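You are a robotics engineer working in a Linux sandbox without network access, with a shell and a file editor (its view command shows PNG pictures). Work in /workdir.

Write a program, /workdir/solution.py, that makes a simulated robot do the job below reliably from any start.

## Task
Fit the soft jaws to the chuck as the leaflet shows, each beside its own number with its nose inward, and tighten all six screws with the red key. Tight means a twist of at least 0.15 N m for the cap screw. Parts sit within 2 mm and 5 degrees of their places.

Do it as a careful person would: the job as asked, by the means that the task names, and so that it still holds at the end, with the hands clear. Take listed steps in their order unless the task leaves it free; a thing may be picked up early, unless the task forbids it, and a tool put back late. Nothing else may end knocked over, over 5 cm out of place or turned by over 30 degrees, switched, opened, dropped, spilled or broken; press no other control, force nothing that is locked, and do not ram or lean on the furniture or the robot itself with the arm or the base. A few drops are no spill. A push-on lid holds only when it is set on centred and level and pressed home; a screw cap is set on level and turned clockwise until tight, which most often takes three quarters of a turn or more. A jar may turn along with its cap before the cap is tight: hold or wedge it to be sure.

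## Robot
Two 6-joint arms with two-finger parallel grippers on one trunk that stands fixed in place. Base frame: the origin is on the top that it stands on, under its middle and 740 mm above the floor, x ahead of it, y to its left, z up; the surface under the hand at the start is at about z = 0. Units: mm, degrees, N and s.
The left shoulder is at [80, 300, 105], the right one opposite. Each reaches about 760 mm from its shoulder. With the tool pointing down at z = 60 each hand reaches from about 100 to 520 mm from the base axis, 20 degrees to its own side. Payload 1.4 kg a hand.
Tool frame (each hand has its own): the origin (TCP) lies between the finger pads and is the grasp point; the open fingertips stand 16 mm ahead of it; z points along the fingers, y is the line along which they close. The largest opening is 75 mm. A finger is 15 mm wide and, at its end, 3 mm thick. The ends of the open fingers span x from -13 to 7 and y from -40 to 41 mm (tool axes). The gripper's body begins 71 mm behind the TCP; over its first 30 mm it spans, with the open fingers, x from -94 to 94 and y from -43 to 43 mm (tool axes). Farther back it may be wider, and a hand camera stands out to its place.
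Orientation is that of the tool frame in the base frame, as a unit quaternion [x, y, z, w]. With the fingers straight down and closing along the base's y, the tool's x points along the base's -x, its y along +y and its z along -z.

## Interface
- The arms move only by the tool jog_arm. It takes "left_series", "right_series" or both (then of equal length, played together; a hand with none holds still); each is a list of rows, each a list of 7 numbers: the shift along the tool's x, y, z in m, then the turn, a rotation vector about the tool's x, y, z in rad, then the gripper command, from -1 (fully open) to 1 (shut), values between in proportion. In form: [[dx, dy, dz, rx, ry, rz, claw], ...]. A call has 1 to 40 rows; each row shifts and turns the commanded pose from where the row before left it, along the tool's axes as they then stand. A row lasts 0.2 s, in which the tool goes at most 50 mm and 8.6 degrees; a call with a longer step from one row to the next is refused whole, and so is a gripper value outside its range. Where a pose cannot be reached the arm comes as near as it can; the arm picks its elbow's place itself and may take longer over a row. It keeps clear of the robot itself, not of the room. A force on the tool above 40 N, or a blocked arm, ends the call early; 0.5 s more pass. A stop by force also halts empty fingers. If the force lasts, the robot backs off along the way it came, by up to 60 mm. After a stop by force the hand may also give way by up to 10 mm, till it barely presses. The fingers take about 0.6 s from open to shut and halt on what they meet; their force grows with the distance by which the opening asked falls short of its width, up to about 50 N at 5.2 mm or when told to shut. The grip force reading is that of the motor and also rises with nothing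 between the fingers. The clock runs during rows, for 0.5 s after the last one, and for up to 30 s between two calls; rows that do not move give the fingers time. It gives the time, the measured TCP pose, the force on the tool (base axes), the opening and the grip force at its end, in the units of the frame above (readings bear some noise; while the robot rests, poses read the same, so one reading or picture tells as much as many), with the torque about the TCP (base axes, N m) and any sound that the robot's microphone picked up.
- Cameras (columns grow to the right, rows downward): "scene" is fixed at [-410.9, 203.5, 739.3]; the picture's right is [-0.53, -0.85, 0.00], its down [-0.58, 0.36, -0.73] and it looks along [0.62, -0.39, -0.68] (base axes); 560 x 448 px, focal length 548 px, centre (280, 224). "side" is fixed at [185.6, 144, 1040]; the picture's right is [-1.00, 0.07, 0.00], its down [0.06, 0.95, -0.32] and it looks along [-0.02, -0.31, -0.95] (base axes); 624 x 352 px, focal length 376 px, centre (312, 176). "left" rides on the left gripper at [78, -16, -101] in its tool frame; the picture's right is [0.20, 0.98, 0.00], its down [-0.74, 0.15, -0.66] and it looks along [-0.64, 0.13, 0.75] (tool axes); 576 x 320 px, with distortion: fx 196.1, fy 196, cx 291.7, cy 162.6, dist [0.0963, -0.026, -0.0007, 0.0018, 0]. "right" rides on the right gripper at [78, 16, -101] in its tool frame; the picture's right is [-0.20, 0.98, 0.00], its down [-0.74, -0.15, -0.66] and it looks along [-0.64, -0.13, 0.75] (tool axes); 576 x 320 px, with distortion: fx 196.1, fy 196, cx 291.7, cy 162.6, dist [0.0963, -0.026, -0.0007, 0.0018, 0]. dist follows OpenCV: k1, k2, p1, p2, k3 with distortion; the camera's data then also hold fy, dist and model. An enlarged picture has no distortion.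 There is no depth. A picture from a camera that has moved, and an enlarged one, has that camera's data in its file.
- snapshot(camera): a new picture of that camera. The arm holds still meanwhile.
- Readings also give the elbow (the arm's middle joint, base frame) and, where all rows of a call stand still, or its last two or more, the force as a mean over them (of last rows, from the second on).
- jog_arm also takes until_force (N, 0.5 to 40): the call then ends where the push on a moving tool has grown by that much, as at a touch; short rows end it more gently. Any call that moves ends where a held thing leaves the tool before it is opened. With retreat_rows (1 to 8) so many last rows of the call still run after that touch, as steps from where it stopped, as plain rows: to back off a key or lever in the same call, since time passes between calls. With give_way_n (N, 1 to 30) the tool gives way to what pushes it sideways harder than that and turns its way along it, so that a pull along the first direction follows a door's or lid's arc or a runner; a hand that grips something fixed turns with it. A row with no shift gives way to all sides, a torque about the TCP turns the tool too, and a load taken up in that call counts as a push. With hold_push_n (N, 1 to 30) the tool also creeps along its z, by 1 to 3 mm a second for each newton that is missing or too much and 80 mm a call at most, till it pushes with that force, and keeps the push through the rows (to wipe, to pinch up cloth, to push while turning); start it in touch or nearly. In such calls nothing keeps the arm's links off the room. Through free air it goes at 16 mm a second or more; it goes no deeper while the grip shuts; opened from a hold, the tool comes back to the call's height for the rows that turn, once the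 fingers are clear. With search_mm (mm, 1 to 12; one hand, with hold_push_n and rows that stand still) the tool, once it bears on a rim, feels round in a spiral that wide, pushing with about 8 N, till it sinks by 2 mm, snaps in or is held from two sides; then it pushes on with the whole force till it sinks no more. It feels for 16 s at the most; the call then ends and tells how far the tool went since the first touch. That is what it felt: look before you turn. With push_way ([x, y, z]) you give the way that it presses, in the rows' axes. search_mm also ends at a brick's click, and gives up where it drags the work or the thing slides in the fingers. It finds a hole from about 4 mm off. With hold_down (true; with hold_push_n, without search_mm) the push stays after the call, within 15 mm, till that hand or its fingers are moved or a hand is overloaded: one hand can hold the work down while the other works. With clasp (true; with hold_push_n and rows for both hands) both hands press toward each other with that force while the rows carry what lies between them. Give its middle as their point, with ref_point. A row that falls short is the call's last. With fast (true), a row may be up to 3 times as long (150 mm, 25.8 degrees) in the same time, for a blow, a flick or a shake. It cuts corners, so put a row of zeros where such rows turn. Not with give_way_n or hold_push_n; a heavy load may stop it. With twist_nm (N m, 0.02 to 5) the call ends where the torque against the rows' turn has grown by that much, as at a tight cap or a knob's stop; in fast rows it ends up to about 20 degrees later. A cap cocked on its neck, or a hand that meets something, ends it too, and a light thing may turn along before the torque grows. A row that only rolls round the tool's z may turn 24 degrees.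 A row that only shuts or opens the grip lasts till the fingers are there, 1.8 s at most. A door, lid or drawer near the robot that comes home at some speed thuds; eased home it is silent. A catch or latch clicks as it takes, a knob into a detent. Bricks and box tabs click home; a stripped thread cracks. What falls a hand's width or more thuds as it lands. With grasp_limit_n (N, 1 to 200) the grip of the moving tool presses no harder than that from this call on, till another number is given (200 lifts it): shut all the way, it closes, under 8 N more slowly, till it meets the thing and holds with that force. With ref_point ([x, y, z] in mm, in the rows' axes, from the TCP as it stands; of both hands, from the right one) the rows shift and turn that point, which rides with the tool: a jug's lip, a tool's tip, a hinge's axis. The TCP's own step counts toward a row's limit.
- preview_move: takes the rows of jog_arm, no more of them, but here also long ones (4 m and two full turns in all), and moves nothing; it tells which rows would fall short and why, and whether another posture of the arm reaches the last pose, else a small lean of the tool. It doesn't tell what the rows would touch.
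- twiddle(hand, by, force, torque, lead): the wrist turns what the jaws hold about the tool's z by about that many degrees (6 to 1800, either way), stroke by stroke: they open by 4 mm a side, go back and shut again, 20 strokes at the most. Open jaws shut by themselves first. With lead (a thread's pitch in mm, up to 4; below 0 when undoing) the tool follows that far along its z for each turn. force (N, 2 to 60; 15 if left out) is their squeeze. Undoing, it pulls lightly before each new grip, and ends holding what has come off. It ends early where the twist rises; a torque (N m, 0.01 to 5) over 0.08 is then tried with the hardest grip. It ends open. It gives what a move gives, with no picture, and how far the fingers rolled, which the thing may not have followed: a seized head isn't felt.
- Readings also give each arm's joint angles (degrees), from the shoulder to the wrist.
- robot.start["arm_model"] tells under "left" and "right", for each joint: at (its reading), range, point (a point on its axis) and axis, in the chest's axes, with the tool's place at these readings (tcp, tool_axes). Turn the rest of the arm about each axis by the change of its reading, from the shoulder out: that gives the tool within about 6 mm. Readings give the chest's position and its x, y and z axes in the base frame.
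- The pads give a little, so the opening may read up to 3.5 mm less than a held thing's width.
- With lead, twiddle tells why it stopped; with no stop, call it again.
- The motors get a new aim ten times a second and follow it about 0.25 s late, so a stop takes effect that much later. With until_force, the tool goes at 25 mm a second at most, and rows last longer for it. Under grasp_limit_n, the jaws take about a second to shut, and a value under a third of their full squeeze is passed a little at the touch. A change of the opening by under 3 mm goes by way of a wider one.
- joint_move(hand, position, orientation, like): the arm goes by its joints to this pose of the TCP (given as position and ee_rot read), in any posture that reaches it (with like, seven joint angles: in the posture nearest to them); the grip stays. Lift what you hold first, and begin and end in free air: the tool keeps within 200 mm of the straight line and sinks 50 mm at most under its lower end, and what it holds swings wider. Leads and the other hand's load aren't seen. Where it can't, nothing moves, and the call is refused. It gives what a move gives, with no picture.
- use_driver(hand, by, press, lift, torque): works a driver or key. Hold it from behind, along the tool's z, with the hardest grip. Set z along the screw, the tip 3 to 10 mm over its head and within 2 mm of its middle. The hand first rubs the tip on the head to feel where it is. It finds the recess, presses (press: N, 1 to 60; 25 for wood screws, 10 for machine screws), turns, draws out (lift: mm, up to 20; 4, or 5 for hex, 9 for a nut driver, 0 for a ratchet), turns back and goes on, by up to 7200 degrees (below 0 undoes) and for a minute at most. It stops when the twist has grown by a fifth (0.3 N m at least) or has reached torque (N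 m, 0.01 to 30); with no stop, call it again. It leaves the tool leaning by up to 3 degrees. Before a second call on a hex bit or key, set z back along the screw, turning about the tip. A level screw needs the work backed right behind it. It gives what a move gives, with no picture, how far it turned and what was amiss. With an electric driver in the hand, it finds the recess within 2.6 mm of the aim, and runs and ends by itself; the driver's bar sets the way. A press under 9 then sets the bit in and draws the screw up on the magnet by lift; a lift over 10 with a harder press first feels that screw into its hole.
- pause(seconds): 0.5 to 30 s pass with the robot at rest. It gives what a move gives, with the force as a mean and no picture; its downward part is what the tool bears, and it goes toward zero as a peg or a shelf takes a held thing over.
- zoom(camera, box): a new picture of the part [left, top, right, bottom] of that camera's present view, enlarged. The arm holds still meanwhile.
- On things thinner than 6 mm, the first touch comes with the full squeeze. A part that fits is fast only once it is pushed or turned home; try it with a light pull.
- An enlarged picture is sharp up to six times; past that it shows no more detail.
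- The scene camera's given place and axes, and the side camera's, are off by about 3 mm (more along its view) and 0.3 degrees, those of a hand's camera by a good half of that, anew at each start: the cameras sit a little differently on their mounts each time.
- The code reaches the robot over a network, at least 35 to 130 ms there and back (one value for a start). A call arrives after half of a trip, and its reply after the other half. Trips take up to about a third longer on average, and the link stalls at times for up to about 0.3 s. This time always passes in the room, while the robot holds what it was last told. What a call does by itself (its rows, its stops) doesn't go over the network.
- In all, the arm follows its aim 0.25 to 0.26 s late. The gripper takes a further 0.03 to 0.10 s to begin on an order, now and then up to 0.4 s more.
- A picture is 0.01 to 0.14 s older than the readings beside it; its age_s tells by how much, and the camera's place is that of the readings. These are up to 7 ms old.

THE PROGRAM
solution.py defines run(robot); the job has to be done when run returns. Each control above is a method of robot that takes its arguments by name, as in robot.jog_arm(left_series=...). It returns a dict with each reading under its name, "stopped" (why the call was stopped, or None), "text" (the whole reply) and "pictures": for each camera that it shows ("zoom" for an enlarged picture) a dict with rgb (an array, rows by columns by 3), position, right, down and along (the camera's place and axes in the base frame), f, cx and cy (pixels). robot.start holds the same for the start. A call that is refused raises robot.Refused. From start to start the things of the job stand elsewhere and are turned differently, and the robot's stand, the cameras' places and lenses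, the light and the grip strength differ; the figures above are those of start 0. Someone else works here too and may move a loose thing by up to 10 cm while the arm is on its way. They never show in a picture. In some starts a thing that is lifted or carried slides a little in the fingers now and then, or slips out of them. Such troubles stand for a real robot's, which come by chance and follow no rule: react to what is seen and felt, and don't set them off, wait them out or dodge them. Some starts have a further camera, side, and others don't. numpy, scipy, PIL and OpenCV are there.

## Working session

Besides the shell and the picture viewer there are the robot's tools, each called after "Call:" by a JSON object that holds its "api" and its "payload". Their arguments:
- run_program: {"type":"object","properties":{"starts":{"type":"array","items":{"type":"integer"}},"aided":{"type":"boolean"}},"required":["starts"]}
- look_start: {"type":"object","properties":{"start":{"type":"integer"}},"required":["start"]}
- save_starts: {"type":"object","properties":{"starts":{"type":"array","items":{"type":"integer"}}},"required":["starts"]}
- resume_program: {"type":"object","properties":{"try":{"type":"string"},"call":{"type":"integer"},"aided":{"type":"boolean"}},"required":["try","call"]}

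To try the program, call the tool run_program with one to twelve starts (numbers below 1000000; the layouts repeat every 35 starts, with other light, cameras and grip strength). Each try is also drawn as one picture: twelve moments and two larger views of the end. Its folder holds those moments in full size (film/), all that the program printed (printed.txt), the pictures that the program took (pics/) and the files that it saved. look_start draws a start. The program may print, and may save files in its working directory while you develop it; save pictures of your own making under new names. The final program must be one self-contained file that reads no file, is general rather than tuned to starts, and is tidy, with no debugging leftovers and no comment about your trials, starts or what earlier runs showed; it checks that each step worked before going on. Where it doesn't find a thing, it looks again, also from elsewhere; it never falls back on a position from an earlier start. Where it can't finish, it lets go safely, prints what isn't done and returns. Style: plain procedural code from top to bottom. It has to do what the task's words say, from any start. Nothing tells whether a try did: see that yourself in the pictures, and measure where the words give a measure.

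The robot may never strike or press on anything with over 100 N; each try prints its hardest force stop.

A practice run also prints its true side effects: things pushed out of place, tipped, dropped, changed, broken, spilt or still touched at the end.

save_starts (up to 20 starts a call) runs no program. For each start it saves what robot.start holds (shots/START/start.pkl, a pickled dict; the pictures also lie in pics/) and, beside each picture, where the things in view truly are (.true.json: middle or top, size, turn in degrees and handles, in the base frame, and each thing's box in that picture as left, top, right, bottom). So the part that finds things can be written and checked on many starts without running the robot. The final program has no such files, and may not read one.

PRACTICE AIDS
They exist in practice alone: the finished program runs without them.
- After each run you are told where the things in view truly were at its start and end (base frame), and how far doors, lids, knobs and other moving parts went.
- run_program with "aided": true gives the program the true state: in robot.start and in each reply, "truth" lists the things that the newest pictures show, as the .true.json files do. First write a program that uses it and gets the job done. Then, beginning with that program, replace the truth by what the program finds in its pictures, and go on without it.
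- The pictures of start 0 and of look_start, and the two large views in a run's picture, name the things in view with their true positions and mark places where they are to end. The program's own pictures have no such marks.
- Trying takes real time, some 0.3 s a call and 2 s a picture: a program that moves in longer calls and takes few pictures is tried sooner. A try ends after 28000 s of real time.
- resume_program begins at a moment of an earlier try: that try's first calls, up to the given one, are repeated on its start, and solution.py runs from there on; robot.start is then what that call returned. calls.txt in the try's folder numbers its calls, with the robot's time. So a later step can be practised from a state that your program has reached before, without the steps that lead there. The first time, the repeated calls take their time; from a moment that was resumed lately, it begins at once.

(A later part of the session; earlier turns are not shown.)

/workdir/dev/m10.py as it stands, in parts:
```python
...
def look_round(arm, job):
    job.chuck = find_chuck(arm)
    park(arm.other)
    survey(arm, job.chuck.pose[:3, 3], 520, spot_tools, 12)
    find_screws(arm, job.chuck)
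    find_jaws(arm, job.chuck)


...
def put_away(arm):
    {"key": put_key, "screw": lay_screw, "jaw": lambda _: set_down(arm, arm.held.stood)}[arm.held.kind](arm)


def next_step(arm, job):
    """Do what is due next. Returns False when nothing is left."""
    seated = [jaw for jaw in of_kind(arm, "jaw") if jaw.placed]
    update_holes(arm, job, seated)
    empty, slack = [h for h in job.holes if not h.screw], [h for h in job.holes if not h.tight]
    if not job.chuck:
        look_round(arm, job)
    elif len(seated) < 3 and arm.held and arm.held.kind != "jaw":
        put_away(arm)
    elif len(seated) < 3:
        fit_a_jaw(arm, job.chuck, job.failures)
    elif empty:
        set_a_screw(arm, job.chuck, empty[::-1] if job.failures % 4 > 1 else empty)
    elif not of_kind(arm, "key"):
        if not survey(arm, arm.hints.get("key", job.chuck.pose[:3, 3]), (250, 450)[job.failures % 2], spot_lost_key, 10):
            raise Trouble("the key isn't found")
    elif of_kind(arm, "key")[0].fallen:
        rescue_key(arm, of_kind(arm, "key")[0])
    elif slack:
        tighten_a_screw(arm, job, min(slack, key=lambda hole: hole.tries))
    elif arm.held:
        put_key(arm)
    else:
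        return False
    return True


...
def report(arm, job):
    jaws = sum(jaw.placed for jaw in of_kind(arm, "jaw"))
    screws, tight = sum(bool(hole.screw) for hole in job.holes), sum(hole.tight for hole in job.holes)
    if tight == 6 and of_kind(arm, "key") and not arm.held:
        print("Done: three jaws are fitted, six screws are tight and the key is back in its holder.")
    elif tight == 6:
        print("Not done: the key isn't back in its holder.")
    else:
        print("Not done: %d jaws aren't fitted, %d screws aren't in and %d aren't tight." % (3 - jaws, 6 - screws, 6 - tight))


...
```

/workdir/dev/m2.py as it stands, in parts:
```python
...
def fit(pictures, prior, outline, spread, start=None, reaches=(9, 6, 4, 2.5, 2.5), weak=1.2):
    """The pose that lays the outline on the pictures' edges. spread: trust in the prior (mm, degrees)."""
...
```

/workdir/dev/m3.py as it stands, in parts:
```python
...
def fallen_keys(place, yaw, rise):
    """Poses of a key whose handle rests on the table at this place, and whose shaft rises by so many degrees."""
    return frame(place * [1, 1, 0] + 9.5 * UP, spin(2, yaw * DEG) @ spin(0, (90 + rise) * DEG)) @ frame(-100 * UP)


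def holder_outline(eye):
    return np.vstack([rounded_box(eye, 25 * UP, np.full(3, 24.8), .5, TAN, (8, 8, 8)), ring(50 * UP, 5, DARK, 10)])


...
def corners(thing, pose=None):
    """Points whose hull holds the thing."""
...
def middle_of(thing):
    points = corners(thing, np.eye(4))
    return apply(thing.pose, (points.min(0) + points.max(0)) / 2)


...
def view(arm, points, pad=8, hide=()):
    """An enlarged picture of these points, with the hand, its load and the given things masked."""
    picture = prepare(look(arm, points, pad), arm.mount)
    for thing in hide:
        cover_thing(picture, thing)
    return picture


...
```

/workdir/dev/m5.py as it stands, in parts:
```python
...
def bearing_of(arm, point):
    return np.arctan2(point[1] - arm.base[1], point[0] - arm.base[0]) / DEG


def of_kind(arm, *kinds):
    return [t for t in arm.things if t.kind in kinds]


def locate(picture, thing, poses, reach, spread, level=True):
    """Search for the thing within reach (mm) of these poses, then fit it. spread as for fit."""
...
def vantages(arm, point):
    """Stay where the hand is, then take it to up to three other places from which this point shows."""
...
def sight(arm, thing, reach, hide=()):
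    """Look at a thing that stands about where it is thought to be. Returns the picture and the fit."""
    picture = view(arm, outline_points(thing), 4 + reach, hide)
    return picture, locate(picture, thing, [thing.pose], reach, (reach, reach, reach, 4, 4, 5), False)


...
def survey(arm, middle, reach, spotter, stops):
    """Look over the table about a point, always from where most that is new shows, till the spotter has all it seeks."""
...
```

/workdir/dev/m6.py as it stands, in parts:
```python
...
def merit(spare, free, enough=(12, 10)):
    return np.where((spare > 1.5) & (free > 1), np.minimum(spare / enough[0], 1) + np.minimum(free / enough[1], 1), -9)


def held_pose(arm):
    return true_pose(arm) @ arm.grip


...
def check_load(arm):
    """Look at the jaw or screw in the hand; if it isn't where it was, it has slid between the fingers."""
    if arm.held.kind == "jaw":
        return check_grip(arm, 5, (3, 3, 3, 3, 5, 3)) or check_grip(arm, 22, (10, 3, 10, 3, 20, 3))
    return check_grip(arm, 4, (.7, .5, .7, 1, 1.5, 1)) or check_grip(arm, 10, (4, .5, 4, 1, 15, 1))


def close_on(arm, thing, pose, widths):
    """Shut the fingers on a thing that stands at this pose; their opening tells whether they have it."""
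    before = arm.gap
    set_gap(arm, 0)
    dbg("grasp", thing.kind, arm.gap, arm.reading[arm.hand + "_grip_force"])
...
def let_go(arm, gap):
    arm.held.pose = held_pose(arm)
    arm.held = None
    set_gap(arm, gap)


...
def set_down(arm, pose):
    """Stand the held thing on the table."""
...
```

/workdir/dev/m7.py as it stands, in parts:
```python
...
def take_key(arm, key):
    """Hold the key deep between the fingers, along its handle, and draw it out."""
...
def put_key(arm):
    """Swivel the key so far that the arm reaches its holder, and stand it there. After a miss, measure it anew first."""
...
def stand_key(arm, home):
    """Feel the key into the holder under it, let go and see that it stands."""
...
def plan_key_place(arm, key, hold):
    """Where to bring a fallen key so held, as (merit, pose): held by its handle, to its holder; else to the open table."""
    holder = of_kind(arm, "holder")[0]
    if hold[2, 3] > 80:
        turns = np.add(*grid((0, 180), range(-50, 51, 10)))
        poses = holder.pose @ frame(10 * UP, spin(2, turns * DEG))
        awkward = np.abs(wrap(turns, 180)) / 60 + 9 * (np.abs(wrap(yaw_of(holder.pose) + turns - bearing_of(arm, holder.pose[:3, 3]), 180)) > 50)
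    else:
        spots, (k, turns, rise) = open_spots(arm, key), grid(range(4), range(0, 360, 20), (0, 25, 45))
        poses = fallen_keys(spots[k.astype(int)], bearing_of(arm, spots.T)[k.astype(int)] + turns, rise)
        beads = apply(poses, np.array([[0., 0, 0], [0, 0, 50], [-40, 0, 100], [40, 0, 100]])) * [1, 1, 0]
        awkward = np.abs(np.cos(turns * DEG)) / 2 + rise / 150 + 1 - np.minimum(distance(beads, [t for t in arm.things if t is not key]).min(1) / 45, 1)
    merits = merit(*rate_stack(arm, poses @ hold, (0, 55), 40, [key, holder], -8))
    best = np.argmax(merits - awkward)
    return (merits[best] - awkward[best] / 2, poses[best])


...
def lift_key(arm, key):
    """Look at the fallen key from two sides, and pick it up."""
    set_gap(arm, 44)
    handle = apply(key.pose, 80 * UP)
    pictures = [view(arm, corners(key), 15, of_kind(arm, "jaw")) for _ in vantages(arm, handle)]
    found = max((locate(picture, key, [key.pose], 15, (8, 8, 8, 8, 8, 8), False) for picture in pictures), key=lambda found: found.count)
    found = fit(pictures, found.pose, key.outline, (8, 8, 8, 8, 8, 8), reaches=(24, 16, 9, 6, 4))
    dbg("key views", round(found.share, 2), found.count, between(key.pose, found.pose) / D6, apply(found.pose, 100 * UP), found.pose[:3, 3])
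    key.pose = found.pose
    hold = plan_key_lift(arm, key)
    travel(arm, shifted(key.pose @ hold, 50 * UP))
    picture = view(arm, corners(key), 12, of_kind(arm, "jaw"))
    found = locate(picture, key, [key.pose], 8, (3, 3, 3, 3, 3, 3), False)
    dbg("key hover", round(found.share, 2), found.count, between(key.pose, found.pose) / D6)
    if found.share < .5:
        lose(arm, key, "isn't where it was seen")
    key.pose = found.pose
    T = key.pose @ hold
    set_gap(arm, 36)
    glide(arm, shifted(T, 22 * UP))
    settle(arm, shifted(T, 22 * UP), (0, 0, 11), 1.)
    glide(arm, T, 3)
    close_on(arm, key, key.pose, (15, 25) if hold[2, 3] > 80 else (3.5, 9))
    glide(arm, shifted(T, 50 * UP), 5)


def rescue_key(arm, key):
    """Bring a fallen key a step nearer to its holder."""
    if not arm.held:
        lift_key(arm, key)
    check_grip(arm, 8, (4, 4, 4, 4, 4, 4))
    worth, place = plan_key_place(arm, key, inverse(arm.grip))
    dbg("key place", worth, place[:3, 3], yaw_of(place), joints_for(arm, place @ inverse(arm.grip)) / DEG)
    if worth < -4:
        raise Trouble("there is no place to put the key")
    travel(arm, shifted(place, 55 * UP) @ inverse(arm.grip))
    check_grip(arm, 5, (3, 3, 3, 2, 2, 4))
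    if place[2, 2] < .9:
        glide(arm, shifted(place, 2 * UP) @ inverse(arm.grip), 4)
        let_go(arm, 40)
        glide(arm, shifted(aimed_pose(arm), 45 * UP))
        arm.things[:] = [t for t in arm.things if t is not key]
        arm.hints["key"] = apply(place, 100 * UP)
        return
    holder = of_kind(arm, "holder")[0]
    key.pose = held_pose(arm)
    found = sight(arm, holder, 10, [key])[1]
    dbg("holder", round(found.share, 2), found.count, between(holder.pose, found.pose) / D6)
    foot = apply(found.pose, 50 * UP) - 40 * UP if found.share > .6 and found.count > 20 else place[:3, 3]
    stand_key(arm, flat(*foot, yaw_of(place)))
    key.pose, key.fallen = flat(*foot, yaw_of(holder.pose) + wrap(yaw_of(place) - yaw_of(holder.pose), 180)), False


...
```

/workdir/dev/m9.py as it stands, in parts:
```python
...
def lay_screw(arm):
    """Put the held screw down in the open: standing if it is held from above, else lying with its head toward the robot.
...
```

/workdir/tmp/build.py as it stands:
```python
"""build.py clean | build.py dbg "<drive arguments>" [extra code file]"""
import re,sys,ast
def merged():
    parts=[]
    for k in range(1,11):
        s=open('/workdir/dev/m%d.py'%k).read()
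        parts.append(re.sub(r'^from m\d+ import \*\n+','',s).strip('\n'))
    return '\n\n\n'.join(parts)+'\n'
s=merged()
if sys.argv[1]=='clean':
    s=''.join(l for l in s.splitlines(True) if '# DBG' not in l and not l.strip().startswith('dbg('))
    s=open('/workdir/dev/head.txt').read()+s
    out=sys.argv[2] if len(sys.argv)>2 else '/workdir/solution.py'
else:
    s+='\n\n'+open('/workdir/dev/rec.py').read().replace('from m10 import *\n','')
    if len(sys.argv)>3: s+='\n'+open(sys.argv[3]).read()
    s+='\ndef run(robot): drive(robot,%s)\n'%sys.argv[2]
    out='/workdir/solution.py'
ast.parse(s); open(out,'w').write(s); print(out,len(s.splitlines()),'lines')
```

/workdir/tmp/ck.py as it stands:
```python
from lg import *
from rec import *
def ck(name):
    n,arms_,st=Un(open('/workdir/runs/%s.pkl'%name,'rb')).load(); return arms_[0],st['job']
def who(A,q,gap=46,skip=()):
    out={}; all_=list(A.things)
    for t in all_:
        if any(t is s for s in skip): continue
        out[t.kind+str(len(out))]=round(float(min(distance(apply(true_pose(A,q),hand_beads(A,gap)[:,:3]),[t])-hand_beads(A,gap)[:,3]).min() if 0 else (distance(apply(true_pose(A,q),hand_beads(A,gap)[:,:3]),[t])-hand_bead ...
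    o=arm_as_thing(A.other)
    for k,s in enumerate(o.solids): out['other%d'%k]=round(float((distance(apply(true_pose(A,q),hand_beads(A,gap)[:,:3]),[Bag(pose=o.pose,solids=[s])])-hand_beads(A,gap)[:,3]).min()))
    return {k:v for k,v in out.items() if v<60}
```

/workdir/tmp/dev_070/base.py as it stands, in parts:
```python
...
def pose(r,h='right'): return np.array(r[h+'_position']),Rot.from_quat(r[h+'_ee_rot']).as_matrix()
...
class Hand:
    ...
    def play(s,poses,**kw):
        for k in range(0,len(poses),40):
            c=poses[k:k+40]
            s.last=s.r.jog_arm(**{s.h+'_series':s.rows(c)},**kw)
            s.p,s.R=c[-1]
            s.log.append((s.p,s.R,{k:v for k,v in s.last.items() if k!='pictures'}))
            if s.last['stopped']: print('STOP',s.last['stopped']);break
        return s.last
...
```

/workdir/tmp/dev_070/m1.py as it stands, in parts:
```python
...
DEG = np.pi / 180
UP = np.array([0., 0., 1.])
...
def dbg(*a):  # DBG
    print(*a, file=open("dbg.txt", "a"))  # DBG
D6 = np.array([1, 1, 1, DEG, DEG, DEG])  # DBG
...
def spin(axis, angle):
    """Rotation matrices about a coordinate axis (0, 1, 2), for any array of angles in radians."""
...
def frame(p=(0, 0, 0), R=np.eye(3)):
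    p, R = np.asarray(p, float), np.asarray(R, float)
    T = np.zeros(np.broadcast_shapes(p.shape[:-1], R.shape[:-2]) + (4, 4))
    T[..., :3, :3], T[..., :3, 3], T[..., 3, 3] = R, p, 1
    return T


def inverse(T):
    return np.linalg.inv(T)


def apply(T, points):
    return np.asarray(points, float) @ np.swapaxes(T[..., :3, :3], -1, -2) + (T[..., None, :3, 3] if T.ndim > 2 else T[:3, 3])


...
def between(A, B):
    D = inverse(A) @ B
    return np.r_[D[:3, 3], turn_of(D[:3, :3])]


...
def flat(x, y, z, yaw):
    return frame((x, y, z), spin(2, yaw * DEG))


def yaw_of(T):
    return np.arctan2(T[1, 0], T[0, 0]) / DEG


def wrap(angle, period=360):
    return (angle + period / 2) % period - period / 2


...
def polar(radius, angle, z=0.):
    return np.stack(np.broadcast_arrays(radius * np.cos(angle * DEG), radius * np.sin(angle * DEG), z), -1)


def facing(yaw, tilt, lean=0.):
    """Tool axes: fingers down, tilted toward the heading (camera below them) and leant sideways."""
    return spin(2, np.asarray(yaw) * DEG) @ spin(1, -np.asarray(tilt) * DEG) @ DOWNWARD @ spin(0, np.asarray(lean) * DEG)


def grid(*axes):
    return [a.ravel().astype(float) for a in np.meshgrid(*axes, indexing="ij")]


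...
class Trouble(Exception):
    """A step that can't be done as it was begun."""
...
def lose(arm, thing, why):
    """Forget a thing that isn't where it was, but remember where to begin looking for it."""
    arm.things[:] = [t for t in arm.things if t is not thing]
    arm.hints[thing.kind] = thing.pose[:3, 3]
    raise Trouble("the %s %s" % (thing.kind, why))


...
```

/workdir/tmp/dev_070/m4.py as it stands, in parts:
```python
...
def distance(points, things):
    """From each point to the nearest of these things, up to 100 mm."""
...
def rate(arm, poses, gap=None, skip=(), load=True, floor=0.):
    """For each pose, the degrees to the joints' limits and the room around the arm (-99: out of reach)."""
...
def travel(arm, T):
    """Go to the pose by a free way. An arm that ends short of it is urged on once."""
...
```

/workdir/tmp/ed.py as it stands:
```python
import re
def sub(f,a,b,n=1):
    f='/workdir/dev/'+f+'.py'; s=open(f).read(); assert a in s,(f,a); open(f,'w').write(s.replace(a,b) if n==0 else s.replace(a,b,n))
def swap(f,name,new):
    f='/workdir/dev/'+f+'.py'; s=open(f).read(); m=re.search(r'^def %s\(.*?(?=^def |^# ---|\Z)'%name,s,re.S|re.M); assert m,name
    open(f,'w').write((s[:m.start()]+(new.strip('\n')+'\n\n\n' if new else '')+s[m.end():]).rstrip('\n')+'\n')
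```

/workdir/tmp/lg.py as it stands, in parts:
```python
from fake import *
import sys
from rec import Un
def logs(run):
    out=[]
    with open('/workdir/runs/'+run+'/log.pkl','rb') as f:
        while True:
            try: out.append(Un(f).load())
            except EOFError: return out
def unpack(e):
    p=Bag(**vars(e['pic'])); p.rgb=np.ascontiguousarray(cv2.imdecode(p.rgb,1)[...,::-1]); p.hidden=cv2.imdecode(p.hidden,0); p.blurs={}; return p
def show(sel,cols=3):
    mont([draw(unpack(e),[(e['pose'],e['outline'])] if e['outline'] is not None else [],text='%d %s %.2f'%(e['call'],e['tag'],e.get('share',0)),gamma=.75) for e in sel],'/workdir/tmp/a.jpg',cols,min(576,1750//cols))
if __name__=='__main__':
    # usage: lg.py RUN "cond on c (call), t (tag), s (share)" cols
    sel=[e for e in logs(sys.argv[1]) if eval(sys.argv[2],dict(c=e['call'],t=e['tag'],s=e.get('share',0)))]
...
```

```bash
cd /workdir/tmp; cat > z7.py <<'EOF'
from ed import *
sub('m3','TAN, (8, 8, 8)), ring','TAN, (8, 8, 8))[:96], ring')
sub('m7','else (3.5, 9))','else (2, 9))')
sub('m7','''    handle = apply(key.pose, 80 * UP)
    pictures = [view(arm, corners(key), 15, of_kind(arm, "jaw")) for _ in vantages(arm, handle)]
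    found = max((locate(picture, key, [key.pose], 15, (8, 8, 8, 8, 8, 8), False) for picture in pictures), key=lambda found: found.count)
    found = fit(pictures, found.pose, key.outline, (8, 8, 8, 8, 8, 8), reaches=(24, 16, 9, 6, 4))
    dbg("key views", round(found.share, 2), found.count, between(key.pose, found.pose) / D6, apply(found.pose, 100 * UP), found.pose[:3, 3])
    key.pose = found.pose
''','''    pictures = []
    for _ in vantages(arm, middle_of(key)):
        picture, found = sight(arm, key, 14, of_kind(arm, "jaw"))
        dbg("key view", round(found.share, 2), found.count, apply(found.pose, 100 * UP), found.pose[:3, 3])
        if found.share > .55:
            key.pose, pictures = found.pose, pictures + [picture]
    key.pose = fit(pictures, key.pose, key.outline, (8, 8, 8, 8, 8, 8), reaches=(20, 14, 9, 6, 4)).pose
    dbg("key views", apply(key.pose, 100 * UP), key.pose[:3, 3])
''')
sub('m7','"""Look at the fallen key from two sides, and pick it up."""','"""Look at the fallen key from several sides, and pick it up."""')
sub('m7','''    picture = view(arm, corners(key), 12, of_kind(arm, "jaw"))
    found = locate(picture, key, [key.pose], 8, (3, 3, 3, 3, 3, 3), False)
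''','''    found = sight(arm, key, 5, of_kind(arm, "jaw"))[1]
''')
sub('m7','''def rescue_key(arm, key):
    """Bring a fallen key a step nearer to its holder."""
''','''def rescue_key(arm):
    """Bring the fallen key a step nearer to its holder."""
    key, holder = of_kind(arm, "key")[0], of_kind(arm, "holder")[0]
''')
sub('m7','''    holder = of_kind(arm, "holder")[0]
    key.pose = held_pose(arm)
''','''    key.pose = held_pose(arm)
''')
sub('m7','return (merits[best] - awkward[best] / 2, poses[best])','return merits[best] - awkward[best] / 2, poses[best]')
sub('m10','rescue_key(arm, of_kind(arm, "key")[0])','rescue_key(arm)')
sub('m10','''    {"key": put_key, "screw": lay_screw, "jaw": lambda _: set_down(arm, arm.held.stood)}[arm.held.kind](arm)
''','''    if arm.held.kind == "jaw":
        set_down(arm, arm.held.stood)
    elif arm.held.kind == "screw":
        lay_screw(arm)
    elif arm.held.fallen:
        rescue_key(arm)
    else:
        put_key(arm)
''')
sub('m10','if tight == 6 and of_kind(arm, "key") and not arm.held:','if tight == 6 and not arm.held and any(not key.fallen for key in of_kind(arm, "key")):')
EOF
python z7.py; cat > z8.py <<'EOF'
from ck import *
import glob,time,m7
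m7.dbg=lambda *a:None
for run in sorted(glob.glob('/workdir/runs/066_*')):
    run=run.split('/')[-1]
    try: A,job=ck(run+'/s11')
    except Exception as e: continue
    A.held=None; A.daring=0
    key=of_kind(A,'key')[0]; holder=of_kind(A,'holder')[0]
    key.pose=fallen_keys(np.array([0,0,-500.]),0,0)@frame((0,-500,0))
    end, tilt = grid((0, 180), (0, 15, 30, 45, -15)); R=spin(0, -90 * DEG) @ facing(end, tilt)
    holds=frame(polar(25,end,100)-R@[0,0,10.5],R)
    out=[]
    for h in holds:
        m,p=plan_key_place(A,key,h); out.append('%4.1f/%3d'%(m,wrap(yaw_of(p)-yaw_of(holder.pose),180)))
    print(run[4:],int(np.linalg.norm(holder.pose[:2,3]-A.base)),int(wrap(yaw_of(holder.pose)-bearing_of(A,holder.pose[:3,3]),180)),' '.join(out))
EOF
python z8.py
```

```text
start111 556 -34  1.9/  0  1.3/-10  1.6/ 50  1.7/ 30  2.0/  0  1.9/-10  2.0/  0  2.0/  0  2.0/  0  0.8/ 50
start39 576 -38  2.0/  0  1.6/-10  1.6/ 50  1.7/ 30  2.0/  0  1.9/-10  2.0/  0  2.0/  0  2.0/  0  1.1/-10
start63 626 -36  2.0/  0  1.6/-10 -2.8/-30  1.2/ 50  2.0/  0  1.9/-10  2.0/  0  2.0/  0  2.0/  0 -2.7/-20
start65 577 -38  2.0/  0  1.7/-10  1.6/ 50  1.6/ 30  2.0/  0  1.9/-10  2.0/  0  2.0/  0  2.0/  0  1.2/-10
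start67 604 -38  2.0/  0  1.7/-10  1.6/ 50  1.7/ 30  2.0/  0  1.9/-10  2.0/  0  2.0/  0  2.0/  0  1.2/-10
start69 661 -33  2.0/  0  1.5/-10 -2.8/-30  1.7/ 40  2.0/  0 -2.7/-20  1.9/-10  2.0/  0  2.0/  0  1.2/ 50
start79 581 -38  2.0/  0  1.6/-10  1.6/ 50  1.7/ 30  2.0/  0  1.9/-10  2.0/  0  2.0/  0  2.0/  0  1.1/-10
start86 597 -38  2.0/  0  1.7/-10  1.0/ 50  1.7/ 40  2.0/  0  1.9/-10  2.0/  0  2.0/  0  2.0/  0  1.3/-10
start87 645 -29  1.9/-10  1.8/-20  1.6/ 50  1.8/ 30  2.0/  0  1.8/-20  1.9/  0  2.0/  0  2.0/  0  1.5/ 50
start93 562 -34  1.9/-10  1.2/-10  1.6/ 50  1.8/ 30  2.0/  0  1.9/-10  2.0/  0  2.0/  0  2.0/  0  1.0/ 50
start96 508 -45  1.7/  0  1.3/  0  0.9/ 50  1.6/ 50  1.6/ 20  2.0/  0  2.0/  0  2.0/  0  1.9/ 10 -2.7/-20
```

```bash
cd /workdir/tmp; cat > x22.py <<'EOF'
def key_test(A,job):
    space=globals(); st=dict(n=0)
    def step(arm,job):
        if not job.chuck: look_round(arm,job)
        elif not of_kind(arm,'key'):
            if not survey(arm, arm.hints.get("key", job.chuck.pose[:3, 3]), (250, 450)[job.failures % 2], spot_lost_key, 10): raise Trouble("the key isn't found")
        elif of_kind(arm,'key')[0].fallen: rescue_key(arm)
        else:
            key=of_kind(arm,'key')[0]
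            if not arm.held: take_key(arm,key)
            st['n']+=1
            if st['n']>1:
                stand_key(arm,key.home); return False
            rng=np.random.default_rng(int(abs(arm.q[1])*1e5))
            for _ in range(50):
                f=rng.uniform(.1,.55); p=key.home[:3,3]*(1-f)+job.chuck.pose[:3,3]*f+rng.normal(0,70,3); p[2]=70
                T=flat(*p,bearing_of(arm,p)+rng.uniform(-40,40))@frame(R=spin(0,rng.normal(0,.2)))@inverse(arm.grip)
                if merit(*rate(arm,T[None]))[0]>1 and distance(p[None]*[1,1,0],[t for t in arm.things if t is not key])[0]>70: break
            travel(arm,T); let_go(arm,50); play(arm,[arm.aim]*6); dbg('TEST DROP',key.pose[:3,3])
            lose(arm,key,'was dropped for the test')
        return True
    space['next_step']=step
EOF
python build.py dbg "prep=key_test,steps=9,most_bad=4" x22.py
```

```text
/workdir/solution.py 2580 lines
```

Call:
{"api": "run_program", "payload": {"starts": [101,116,63,96,87,69], "aided": true}}

```text
start 101: the program ran to its end; ended at 483 s after 269 calls; force stops 0; side effects: ch key is still touched; picture: runs/071_start101/film.png
truly, at the start (base frame, mm): soft jaw middle [87.0, -102.0, 15.0], turned -16.0 degrees; soft jaw middle [205.0, -37.0, 15.0], turned 28.0 degrees; soft jaw middle [291.0, 88.0, 15.0], turned 90.0 degrees; cap screw middle [435.0, -238.0, 18.0], turned -76.0 degrees; cap screw middle [484.0, -322.0, 24.0], turned 45.0 degrees; cap screw middle [440.0, -396.0, 18.0], turned 141.0 degrees; cap screw middle [524.0, -145.0, 18.0], turned 52.0 degrees; cap screw middle [556.0, -266.0, 18.0], turned -177.0 degrees; cap screw middle [594.0, -403.0, 18.0], turned 94.0 degrees; g clamp middle [233.0, 488.0, 13.0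], turned -60.0 degrees; t-handle hex key middle [651.0, -368.0, 65.0], turned -45.0 degrees; chuck leaflet middle [554.0, 83.0, 133.0], turned -37.0 degrees
truly, at the end (base frame, mm): soft jaw middle [87.0, -102.0, 15.0], turned -16.0 degrees; soft jaw middle [205.0, -37.0, 15.0], turned 28.0 degrees; soft jaw middle [291.0, 88.0, 15.0], turned 90.0 degrees; cap screw middle [435.0, -238.0, 18.0], turned -76.0 degrees; cap screw middle [484.0, -322.0, 24.0], turned 45.0 degrees; cap screw middle [524.0, -145.0, 18.0], turned 52.0 degrees; cap screw middle [556.0, -266.0, 18.0], turned -177.0 degrees; cap screw middle [594.0, -403.0, 18.0], turned 94.0 degrees; t-handle hex key middle [652.0, -369.0, 117.0], turned -46.0 degrees; g clamp middle [233.0, 488.0, 13.0], turned -60.0 degrees; wooden mallet middle [948.0, -212.0, 30.0], turned -39.0 degrees; chuck leaflet middle [554.0, 83.0, 133.0], turned -37.0 degrees
Trying again: the key was dropped for the test
Trying again: the key doesn't find its holder
Trying again: the key doesn't find its holder
Trying again: the key doesn't find its holder
Trying again: the key doesn't find its holder
Not done: 3 jaws aren't fitted, 6 screws aren't in and 6 aren't tight.

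start 116: the program ran to its end; ended at 156 s after 138 calls; force stops 0; side effects: none; picture: runs/071_start116/film.png
truly, at the start (base frame, mm): soft jaw middle [92.0, 101.0, 15.0], turned 137.0 degrees; soft jaw middle [-73.0, 142.0, 15.0], turned -127.0 degrees; soft jaw middle [106.0, -39.0, 15.0], turned 31.0 degrees; cap screw middle [267.0, -266.0, 18.0], turned 113.0 degrees; cap screw middle [333.0, -386.0, 18.0], turned 1.0 degrees; cap screw middle [382.0, -219.0, 24.0], turned 45.0 degrees; cap screw middle [414.0, -251.0, 24.0], turned 45.0 degrees; cap screw middle [445.0, -283.0, 24.0], turned 45.0 degrees; t-handle hex key middle [544.0, -332.0, 65.0], turned -45.0 degrees; chuck leaflet middle [431.0, 55.0, 133.0], turned -41.0 degrees; g clamp middle [127.0, 523.0, 13.0], turned -60.0 degrees
truly, at the end (base frame, mm): soft jaw middle [92.0, 101.0, 15.0], turned 137.0 degrees; soft jaw middle [-73.0, 142.0, 15.0], turned -127.0 degrees; soft jaw middle [106.0, -39.0, 15.0], turned 31.0 degrees; cap screw middle [267.0, -266.0, 18.0], turned 113.0 degrees; cap screw middle [382.0, -219.0, 24.0], turned 45.0 degrees; cap screw middle [414.0, -251.0, 24.0], turned 45.0 degrees; cap screw middle [445.0, -283.0, 24.0], turned 45.0 degrees; g clamp middle [127.0, 523.0, 13.0], turned -60.0 degrees; chuck leaflet middle [431.0, 55.0, 133.0], turned -41.0 degrees; t-handle hex key middle [441.0, -119.0, 9.0], turned 33.0 degrees; duct tape middle [-191.0, 856.0, 24.0], turned -45.0 degrees
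Trying again: the key was dropped for the test
Trying again: the key is out of reach
Trying again: the key is out of reach
Trying again: the key is out of reach
Not done: 3 jaws aren't fitted, 6 screws aren't in and 6 aren't tight.

start 63: the program ran to its end; ended at 317 s after 206 calls; force stops 0; side effects: none; picture: runs/071_start63/film.png
truly, at the start (base frame, mm): soft jaw middle [238.0, 31.0, 15.0], turned -119.0 degrees; soft jaw middle [120.0, -8.0, 15.0], turned -138.0 degrees; soft jaw middle [310.0, -21.0, 15.0], turned -170.0 degrees; cap screw middle [447.0, -353.0, 18.0], turned 134.0 degrees; cap screw middle [520.0, -357.0, 24.0], turned 45.0 degrees; cap screw middle [462.0, -459.0, 18.0], turned -85.0 degrees; cap screw middle [553.0, -239.0, 18.0], turned -6.0 degrees; cap screw middle [555.0, -322.0, 24.0], turned 45.0 degrees; cap screw middle [602.0, -377.0, 18.0], turned 49.0 degrees; g clamp middle [269.0, 453.0, 13.0], turned -60.0 degrees; chuck leaflet middle [588.0, -50.0, 133.0], turned -51.0 degrees
truly, at the end (base frame, mm): soft jaw middle [238.0, 31.0, 15.0], turned -119.0 degrees; soft jaw middle [120.0, -8.0, 15.0], turned -138.0 degrees; soft jaw middle [310.0, -21.0, 15.0], turned -170.0 degrees; cap screw middle [447.0, -353.0, 18.0], turned 134.0 degrees; cap screw middle [520.0, -357.0, 24.0], turned 45.0 degrees; cap screw middle [462.0, -459.0, 18.0], turned -85.0 degrees; cap screw middle [558.0, -206.0, 5.0], turned 148.0 degrees; cap screw middle [555.0, -322.0, 24.0], turned 45.0 degrees; cap screw middle [602.0, -377.0, 18.0], turned 49.0 degrees; duct tape middle [-49.0, 785.0, 24.0], turned -45.0 degrees; g clamp middle [269.0, 453.0, 13.0], turned -60.0 degrees
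Trying again: the key was dropped for the test
Not done: 3 jaws aren't fitted, 6 screws aren't in and 6 aren't tight.

start 96: the program ran to its end; ended at 141 s after 131 calls; force stops 0; side effects: none; picture: runs/071_start96/film.png
truly, at the start (base frame, mm): soft jaw middle [139.0, 32.0, 15.0], turned 162.0 degrees; soft jaw middle [204.0, 153.0, 15.0], turned 56.0 degrees; soft jaw middle [244.0, 87.0, 15.0], turned 44.0 degrees; cap screw middle [302.0, -265.0, 18.0], turned 174.0 degrees; cap screw middle [414.0, -251.0, 24.0], turned 45.0 degrees; cap screw middle [394.0, -390.0, 18.0], turned 145.0 degrees; cap screw middle [417.0, -184.0, 24.0], turned 45.0 degrees; cap screw middle [479.0, -192.0, 18.0], turned 88.0 degrees; cap screw middle [564.0, -221.0, 18.0], turned 172.0 degrees; t-handle hex key middle [580.0, -297.0, 65.0], turned -45.0 degrees; g clamp middle [163.0, 559.0, 13.0], turned -60.0 degrees; chuck leaflet middle [519.0, 123.0, 133.0], turned -50.0 degrees
truly, at the end (base frame, mm): soft jaw middle [139.0, 32.0, 15.0], turned 162.0 degrees; soft jaw middle [204.0, 153.0, 15.0], turned 56.0 degrees; soft jaw middle [244.0, 87.0, 15.0], turned 44.0 degrees; cap screw middle [302.0, -265.0, 18.0], turned 174.0 degrees; cap screw middle [414.0, -251.0, 24.0], turned 45.0 degrees; cap screw middle [394.0, -390.0, 18.0], turned 145.0 degrees; cap screw middle [417.0, -184.0, 24.0], turned 45.0 degrees; cap screw middle [479.0, -192.0, 18.0], turned 88.0 degrees; cap screw middle [564.0, -221.0, 18.0], turned 172.0 degrees; g clamp middle [163.0, 559.0, 13.0], turned -60.0 degrees; chuck leaflet middle [519.0, 123.0, 133.0], turned -50.0 degrees; t-handle hex key middle [691.0, -237.0, 9.0], turned 49.0 degrees
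Trying again: the key was dropped for the test
Trying again: the key is out of reach
Trying again: the key is out of reach
Trying again: the key is out of reach
Not done: 3 jaws aren't fitted, 6 screws aren't in and 6 aren't tight.

start 87: the program ran to its end; ended at 202 s after 204 calls; force stops 0; side effects: none; picture: runs/071_start87/film.png
truly, at the start (base frame, mm): soft jaw middle [207.0, -78.0, 15.0], turned 132.0 degrees; soft jaw middle [285.0, 86.0, 15.0], turned 147.0 degrees; soft jaw middle [307.0, -42.0, 15.0], turned 17.0 degrees; cap screw middle [303.0, -419.0, 18.0], turned -73.0 degrees; cap screw middle [514.0, -472.0, 18.0], turned -63.0 degrees; cap screw middle [559.0, -515.0, 18.0], turned 93.0 degrees; cap screw middle [454.0, -311.0, 24.0], turned 154.0 degrees; cap screw middle [578.0, -369.0, 18.0], turned -98.0 degrees; cap screw middle [591.0, -460.0, 18.0], turned -67.0 degrees; g clamp middle [269.0, 382.0, 13.0], turned -60.0 degrees; chuck leaflet middle [597.0, -40.0, 133.0], turned -52.0 degrees
truly, at the end (base frame, mm): soft jaw middle [207.0, -78.0, 15.0], turned 132.0 degrees; soft jaw middle [285.0, 86.0, 15.0], turned 147.0 degrees; soft jaw middle [307.0, -42.0, 15.0], turned 17.0 degrees; cap screw middle [303.0, -419.0, 18.0], turned -73.0 degrees; cap screw middle [514.0, -472.0, 18.0], turned -63.0 degrees; cap screw middle [559.0, -515.0, 18.0], turned 93.0 degrees; cap screw middle [578.0, -369.0, 18.0], turned -98.0 degrees; cap screw middle [591.0, -460.0, 18.0], turned -67.0 degrees; g clamp middle [269.0, 382.0, 13.0], turned -60.0 degrees; t-handle hex key middle [647.0, -588.0, 9.0], turned 64.0 degrees
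Trying again: the key was dropped for the test
Trying again: the key is out of reach
Trying again: the key is out of reach
Trying again: the key is out of reach
Not done: 3 jaws aren't fitted, 6 screws aren't in and 6 aren't tight.

start 69: the program ran to its end; ended at 139 s after 132 calls; force stops 0; side effects: none; picture: runs/071_start69/film.png
truly, at the start (base frame, mm): soft jaw middle [190.0, -210.0, 15.0], turned -117.0 degrees; soft jaw middle [146.0, -67.0, 15.0], turned -146.0 degrees; soft jaw middle [242.0, -26.0, 15.0], turned -18.0 degrees; cap screw middle [339.0, -444.0, 18.0], turned 128.0 degrees; cap screw middle [480.0, -455.0, 18.0], turned -166.0 degrees; cap screw middle [489.0, -509.0, 18.0], turned 52.0 degrees; cap screw middle [510.0, -333.0, 18.0], turned 46.0 degrees; cap screw middle [607.0, -325.0, 18.0], turned 125.0 degrees; cap screw middle [638.0, -414.0, 18.0], turned -24.0 degrees; g clamp middle [304.0, 417.0, 13.0], turned -60.0 degrees; chuck leaflet middle [671.0, -33.0, 133.0], turned -44.0 degrees
truly, at the end (base frame, mm): soft jaw middle [190.0, -210.0, 15.0], turned -117.0 degrees; soft jaw middle [146.0, -67.0, 15.0], turned -146.0 degrees; soft jaw middle [242.0, -26.0, 15.0], turned -18.0 degrees; cap screw middle [339.0, -444.0, 18.0], turned 128.0 degrees; cap screw middle [480.0, -455.0, 18.0], turned -166.0 degrees; cap screw middle [489.0, -509.0, 18.0], turned 52.0 degrees; cap screw middle [510.0, -333.0, 18.0], turned 46.0 degrees; cap screw middle [607.0, -325.0, 18.0], turned 125.0 degrees; cap screw middle [638.0, -414.0, 18.0], turned -24.0 degrees; t-handle hex key middle [669.0, -154.0, 46.0], turned -27.0 degrees; chuck leaflet middle [672.0, -33.0, 133.0], turned -44.0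 degrees; g clamp middle [304.0, 417.0, 13.0], turned -60.0 degrees
Trying again: the key was dropped for the test
Trying again: the key is out of reach
Trying again: the key is out of reach
Trying again: the key is out of reach
Not done: 3 jaws aren't fitted, 6 screws aren't in and 6 aren't tight.
```

```bash
cd /workdir/runs; for s in 63 101 116 96 87 69; do echo "=== $s"; sed -n '/TEST DROP/,$p' 071_start$s/dbg.txt | grep -v "lookout\|^key?\|   feel\|deeper" | cut -c1-175 | head -$([ $s = 101 ] && echo 32 || ([ $s = 63 ] && echo 32 || echo 13)); done; grep "   feel" 071_start101/dbg.txt | head -24 | cut -c1-60
```

```text
=== 63
TEST DROP [ 555.35 -364.23   63.72]
TROUBLE the key was dropped for the test
== step 1 call 103 at 130 s cpu 20 sim 134
fallen key? [ 502.31 -223.34   15.  ] 0.65 0.43 47 [ 514.38 -261.35    9.54] [ 435.46 -313.28   42.33]
fallen key? [ 719.64 -433.89   15.  ] 0.75 0.38 38 [ 748.57 -436.5    -4.47] [ 663.45 -404.95   37.47]
fallen key? [ 519.44 -264.41   15.  ] 0.77 0.32 41 [ 534.76 -284.31   18.48] [ 511.5  -304.69  113.58]
fallen key? [ 517.18 -266.46   15.  ] 0.63 0.3 29 [ 531.61 -296.83    9.71] [ 536.94 -291.06  109.4 ]
fallen key? [ 726.95 -427.18   15.  ] 0.57 0.47 47 [ 734.23 -413.29   11.82] [ 642.81 -390.2    45.12]
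fallen key? [ 543.24 -411.48   15.  ] 0.64 0.35 38 [ 574.95 -389.44    7.75] [ 533.54 -340.48   84.49]
fallen key? [ 540.16 -177.12   15.  ] 0.9 0.92 116 [ 523.63 -195.88    7.21] [ 528.33 -196.42  107.1 ]
== step 2 call 125 at 175 s cpu 35 sim 156
key view 0.98 122 [ 523.89 -195.98    7.61] [ 526.03 -196.54  107.58]
key view 0.8 104 [ 524.58 -196.26    7.88] [ 524.9  -195.85  107.88]
key view 0.97 88 [ 524.38 -195.78    6.1 ] [ 524.37 -195.69  106.1 ]
key view 0.98 106 [ 523.83 -195.66    9.67] [ 524.38 -195.75  109.67]
key views [ 524.09 -196.07    7.79] [ 524.37 -195.67  107.79]
key lift []
key lift [1.56 1.81 1.62 1.73]
key hover 0.87 62 [ 0.7  -0.11 -0.46 -0.11 -0.11  0.28]
grasp key 5.7 60.2
in hand 0.75 82 [ 0.07  3.05  0.78  1.31 -0.73 -0.23] gap 5.7
key place 1.8065879555832676 [ 308.91 -429.62   80.21] 75.0 [ -9.49 -24.22 157.56   2.33  42.73  93.21]
in hand 0.73 80 [ 0.42 -0.14  0.22 -0.16 -0.54 -0.01] gap 5.7
== step 3 call 148 at 206 s cpu 36 sim 207
  [call 149] SOUND ['heard: thud']
fallen key? [ 354.85 -413.93   15.  ] 0.92 0.98 129 [ 352.23 -441.29    7.21] [ 254.85 -418.79   10.55]
== step 4 call 154 at 213 s cpu 39 sim 211
key view 0.98 130 [ 351.64 -441.72    7.58] [ 254.32 -419.26   12.55]
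key views [ 351.64 -441.72    7.58] [ 254.33 -419.27   12.85]
key lift [ 1.76  1.58 -2.75  1.67  1.83  1.72  1.66  1.64 -2.67]
key hover 0.76 122 [-0.77 -1.31 -0.9   0.18  0.27 -4.14]
grasp key 19.4 60.6
=== 101
TEST DROP [ 312.34 -367.15   66.65]
TROUBLE the key was dropped for the test
== step 1 call 95 at 121 s cpu 19 sim 121
fallen key? [ 106.39 -120.88   15.  ] 0.27 0.14 15 [120.85 -90.09  11.23] [219.35 -74.75   3.33]
fallen key? [ 463.97 -252.2    15.  ] 0.53 0.5 45 [ 448.89 -259.85   10.15] [ 443.67 -263.51  109.95]
fallen key? [204.38 -47.33  15.  ] 0.22 0.38 27 [196.13 -52.54  13.67] [ 225.28 -143.5    43.28]
fallen key? [ 306.76 -624.04   15.  ] 0.61 0.63 52 [ 309.16 -615.07   17.3 ] [ 252.67 -535.77   40.12]
fallen key? [ 474.76 -230.99   15.  ] 0.58 0.4 50 [ 446.34 -252.66   14.91] [ 441.65 -252.52  114.8 ]
fallen key? [ 496.51 -365.51   15.  ] 0.68 0.48 58 [ 477.4  -354.56   12.01] [ 485.93 -357.6   111.6 ]
fallen key? [ 474.65 -237.29   15.  ] 0.69 0.5 59 [ 508.57 -248.17    2.32] [ 463.84 -298.03   76.57]
fallen key? [ 686.59 -379.13   15.  ] 0.56 0.32 35 [ 635.34 -372.56    7.33] [ 548.25 -406.57   42.81]
fallen key? [ 498.43 -375.49   15.  ] 0.59 0.35 44 [ 527.71 -343.22   16.83] [ 446.83 -291.82   45.41]
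fallen key? [ 336.77 -614.26   15.  ] 0.92 0.98 128 [ 309.23 -629.11    7.82] [ 346.96 -721.58    2.78]
== step 2 call 125 at 183 s cpu 41 sim 158
key view 0.71 93 [ 310.09 -629.97    7.09] [ 344.11 -723.88    2.32]
key views [ 310.13 -630.06    6.96] [ 344.14 -723.98    2.32]
key lift [1.91 1.21 1.87 1.   1.47 1.39 1.35]
key hover 0.84 117 [-3.85  2.48  1.7  -0.26  1.84 -4.17]
grasp key 19.1 59.1
in hand 0.79 111 [ 1.16 -0.87  0.39  0.3  -0.36  0.65] gap 19.1
key place 2.0 [ 634.63 -366.94   10.  ] 134.54764313868654 [-19.3   40.08 114.56 -69.44 -63.34 -90.55]
in hand 0.8 113 [ 1.42 -3.27  0.79 -1.25 -0.68  1.05] gap 19.1
holder 0.93 25 [ 4.44  1.75 -1.6   0.44 -0.05  0.05]
   level [-2.08 -1.59 -2.44]
TROUBLE the key doesn't find its holder
== step 3 call 172 at 260 s cpu 41 sim 265
in hand 0.81 113 [-0.09 -0.91 -2.51 -0.64 -0.   -0.42] gap 19.1
key place 2.0 [ 634.63 -366.94   10.  ] 134.54764313868654 [-19.21  38.24 114.93 -63.91 -62.6  -94.88]
in hand 0.77 108 [ 0.39 -0.84  0.12 -0.47 -0.19 -0.03] gap 19.1
holder 0.81 22 [ 5.69  0.24 -1.78  0.45  0.02  0.04]
   level [-3.45  0.18 -2.2 ]
TROUBLE the key doesn't find its holder
=== 116
TEST DROP [ 588.77 -220.68   71.86]
TROUBLE the key was dropped for the test
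== step 1 call 97 at 120 s cpu 16 sim 125
fallen key? [ 486.68 -138.3    15.  ] 0.62 0.33 43 [ 500.1  -144.3     4.37] [473.77 -47.83   4.03]
fallen key? [ 453.1  -161.94   15.  ] 0.81 0.57 49 [ 470.41 -150.72   -3.29] [ 422.47 -112.68   75.8 ]
fallen key? [ 454.69 -293.73   15.  ] 0.66 0.34 24 [ 450.18 -254.5     8.9 ] [ 445.99 -263.44  108.41]
fallen key? [ 442.14 -161.49   15.  ] 0.91 0.81 109 [ 474.09 -149.72   -1.88] [416.58 -68.5    8.02]
== step 2 call 111 at 142 s cpu 24 sim 135
key view 0.76 104 [ 472.69 -149.9     0.82] [416.53 -67.42   7.46]
key views [ 473.3  -149.98    0.12] [416.89 -67.67   6.72]
key lift []
key lift []
TROUBLE the key is out of reach
=== 96
TEST DROP [ 661.17 -207.78   65.44]
TROUBLE the key was dropped for the test
== step 1 call 98 at 116 s cpu 14 sim 119
fallen key? [ 698.83 -253.99   15.  ] 0.84 0.98 124 [ 718.97 -263.49    0.53] [ 641.71 -200.04    2.73]
== step 2 call 104 at 123 s cpu 16 sim 121
key view 0.98 125 [ 720.02 -261.06    0.18] [ 642.57 -197.84    2.07]
key views [ 720.18 -261.08    0.09] [ 642.66 -197.95    2.11]
key lift []
key lift []
TROUBLE the key is out of reach
== step 3 call 107 at 125 s cpu 16 sim 126
fallen key? [ 701.07 -251.45   15.  ] 0.86 0.73 92 [ 726.79 -262.03   -2.91] [ 646.28 -202.72   -2.59]
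== step 4 call 113 at 134 s cpu 19 sim 127
=== 87
TEST DROP [ 655.26 -498.33    0.71]
TROUBLE the key was dropped for the test
== step 1 call 171 at 204 s cpu 44 sim 180
fallen key? [ 672.18 -622.83   15.  ] 0.82 0.98 115 [ 690.42 -609.37    9.31] [ 600.82 -565.      7.18]
== step 2 call 177 at 210 s cpu 46 sim 183
key view 0.83 96 [ 690.01 -608.38    9.92] [ 600.44 -563.94   11.09]
key views [ 690.27 -608.52    9.77] [ 600.82 -563.81   10.32]
key lift []
key lift []
TROUBLE the key is out of reach
== step 3 call 180 at 212 s cpu 46 sim 188
fallen key? [ 678.36 -603.97   15.  ] 0.77 1.0 111 [ 690.34 -609.38    8.93] [ 600.68 -565.14    6.81]
== step 4 call 186 at 217 s cpu 49 sim 189
=== 69
TEST DROP [ 643.77 -261.02   60.22]
TROUBLE the key was dropped for the test
== step 1 call 90 at 97 s cpu 12 sim 100
fallen key? [ 645.31 -177.44   15.  ] 0.95 0.79 125 [ 657.06 -173.71    5.64] [ 687.65 -114.43   80.14]
== step 2 call 96 at 103 s cpu 14 sim 102
key view 0.81 130 [ 655.04 -173.81    4.94] [ 687.36 -110.84   75.58]
key views [ 653.52 -174.4     6.14] [ 685.82 -111.4    76.77]
key lift []
key lift []
TROUBLE the key is out of reach
== step 3 call 99 at 105 s cpu 15 sim 107
fallen key? [ 645.05 -175.57   15.  ] 0.94 0.86 118 [ 654.35 -174.89    5.81] [ 686.13 -112.83   77.49]
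== step 4 call 105 at 114 s cpu 17 sim 109
   feel 0 [0.47 0.25 0.17]
   feel 1 [-2.86  1.06  0.19]
   feel 2 [-0.22 -1.92  0.08]
   feel 3 [1.76 1.74 0.19]
   feel 4 [-3.18  0.3   0.2 ]
   feel 5 [ 3.1  -1.11  0.04]
   feel 6 [-0.38  3.2  -0.02]
   feel 7 [-2.62 -2.19 -0.08]
   feel 8 [4.07 0.77 0.28]
   feel 9 [-4.38  1.33  0.19]
   feel 10 [ 0.98 -3.    0.15]
   feel 11 [0.68 3.98 0.09]
   feel 12 [-7.49 -2.56  0.29]
   feel 13 [ 4.62 -0.48  0.13]
   feel 14 [-4.67  3.28  0.31]
   feel 15 [-4.17 -4.68 -0.07]
   feel 16 [4.35 3.5  0.05]
   feel 17 [-8.75  0.32  0.21]
   feel 18 [ 4.77 -3.68 -0.68]
   feel 19 [-1.17  5.24  0.04]
   feel 20 [-5.1  -2.76  0.16]
   feel 21 [4.46 0.17 0.12]
   feel 22 [-7.37  2.78  0.37]
   feel 23 [ 1.39 -5.45 -0.95]
```

```bash
cd /workdir/tmp; python lg.py 071_start101 "c>125 and t in ('key','holder')" 3; sed -n '/grasp key 19.4/,$p' ../runs/071_start63/dbg.txt | cut -c1-150 | head -30
```

```text
14
grasp key 19.4 60.6
in hand 0.89 137 [ 2.01  6.34 -1.13  2.37 -0.76  3.33] gap 19.4
key place 1.8497034036616267 [ 680.39 -401.64   10.  ] 134.56662670449117 [-26.41  79.05  37.16 -33.36 -67.89  92.93]
in hand 0.79 121 [-0.75 -1.2   0.33 -0.28  0.41  1.26] gap 19.4
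holder 0.91 42 [ 0.48 -1.49  0.02 -0.61 -0.53  0.69]
   level [-1.13  0.7  -3.26]
   feel 0 [-0.78 -0.4  -9.63]
   deeper -13.236286445838637
key down [2.42 0.55 0.83]
key home 0.8731343283582089 117
== step 5 call 180 at 249 s cpu 40 sim 261
key hover 0.0 60.0 0.9537037037037037 103 [-0.75  2.55 -1.33  1.96  1.07 -1.04] [0.92 0.16 0.16 0.1  0.18 0.13]
grasp key 17.1 60.5
      key 0.89 67 [-1.63  1.82 -1.04  0.58  2.37 -0.27] gap 17.1
   level [7.82 6.26 5.32]
   feel 0 [0.42 1.83 0.48]
   feel 1 [-0.94  2.05  0.64]
   feel 2 [ 0.75 -1.75  0.52]
   feel 3 [ 1.79  2.56 -0.89]
   feel 4 [-2.6   2.6   0.57]
   feel 5 [ 3.29  0.21 -9.74]
   deeper -10.518997354050292
key down [3.66 0.14 1.46]
key home 0.9065420560747663 97
== step 6 call 205 at 284 s cpu 40 sim 311
```

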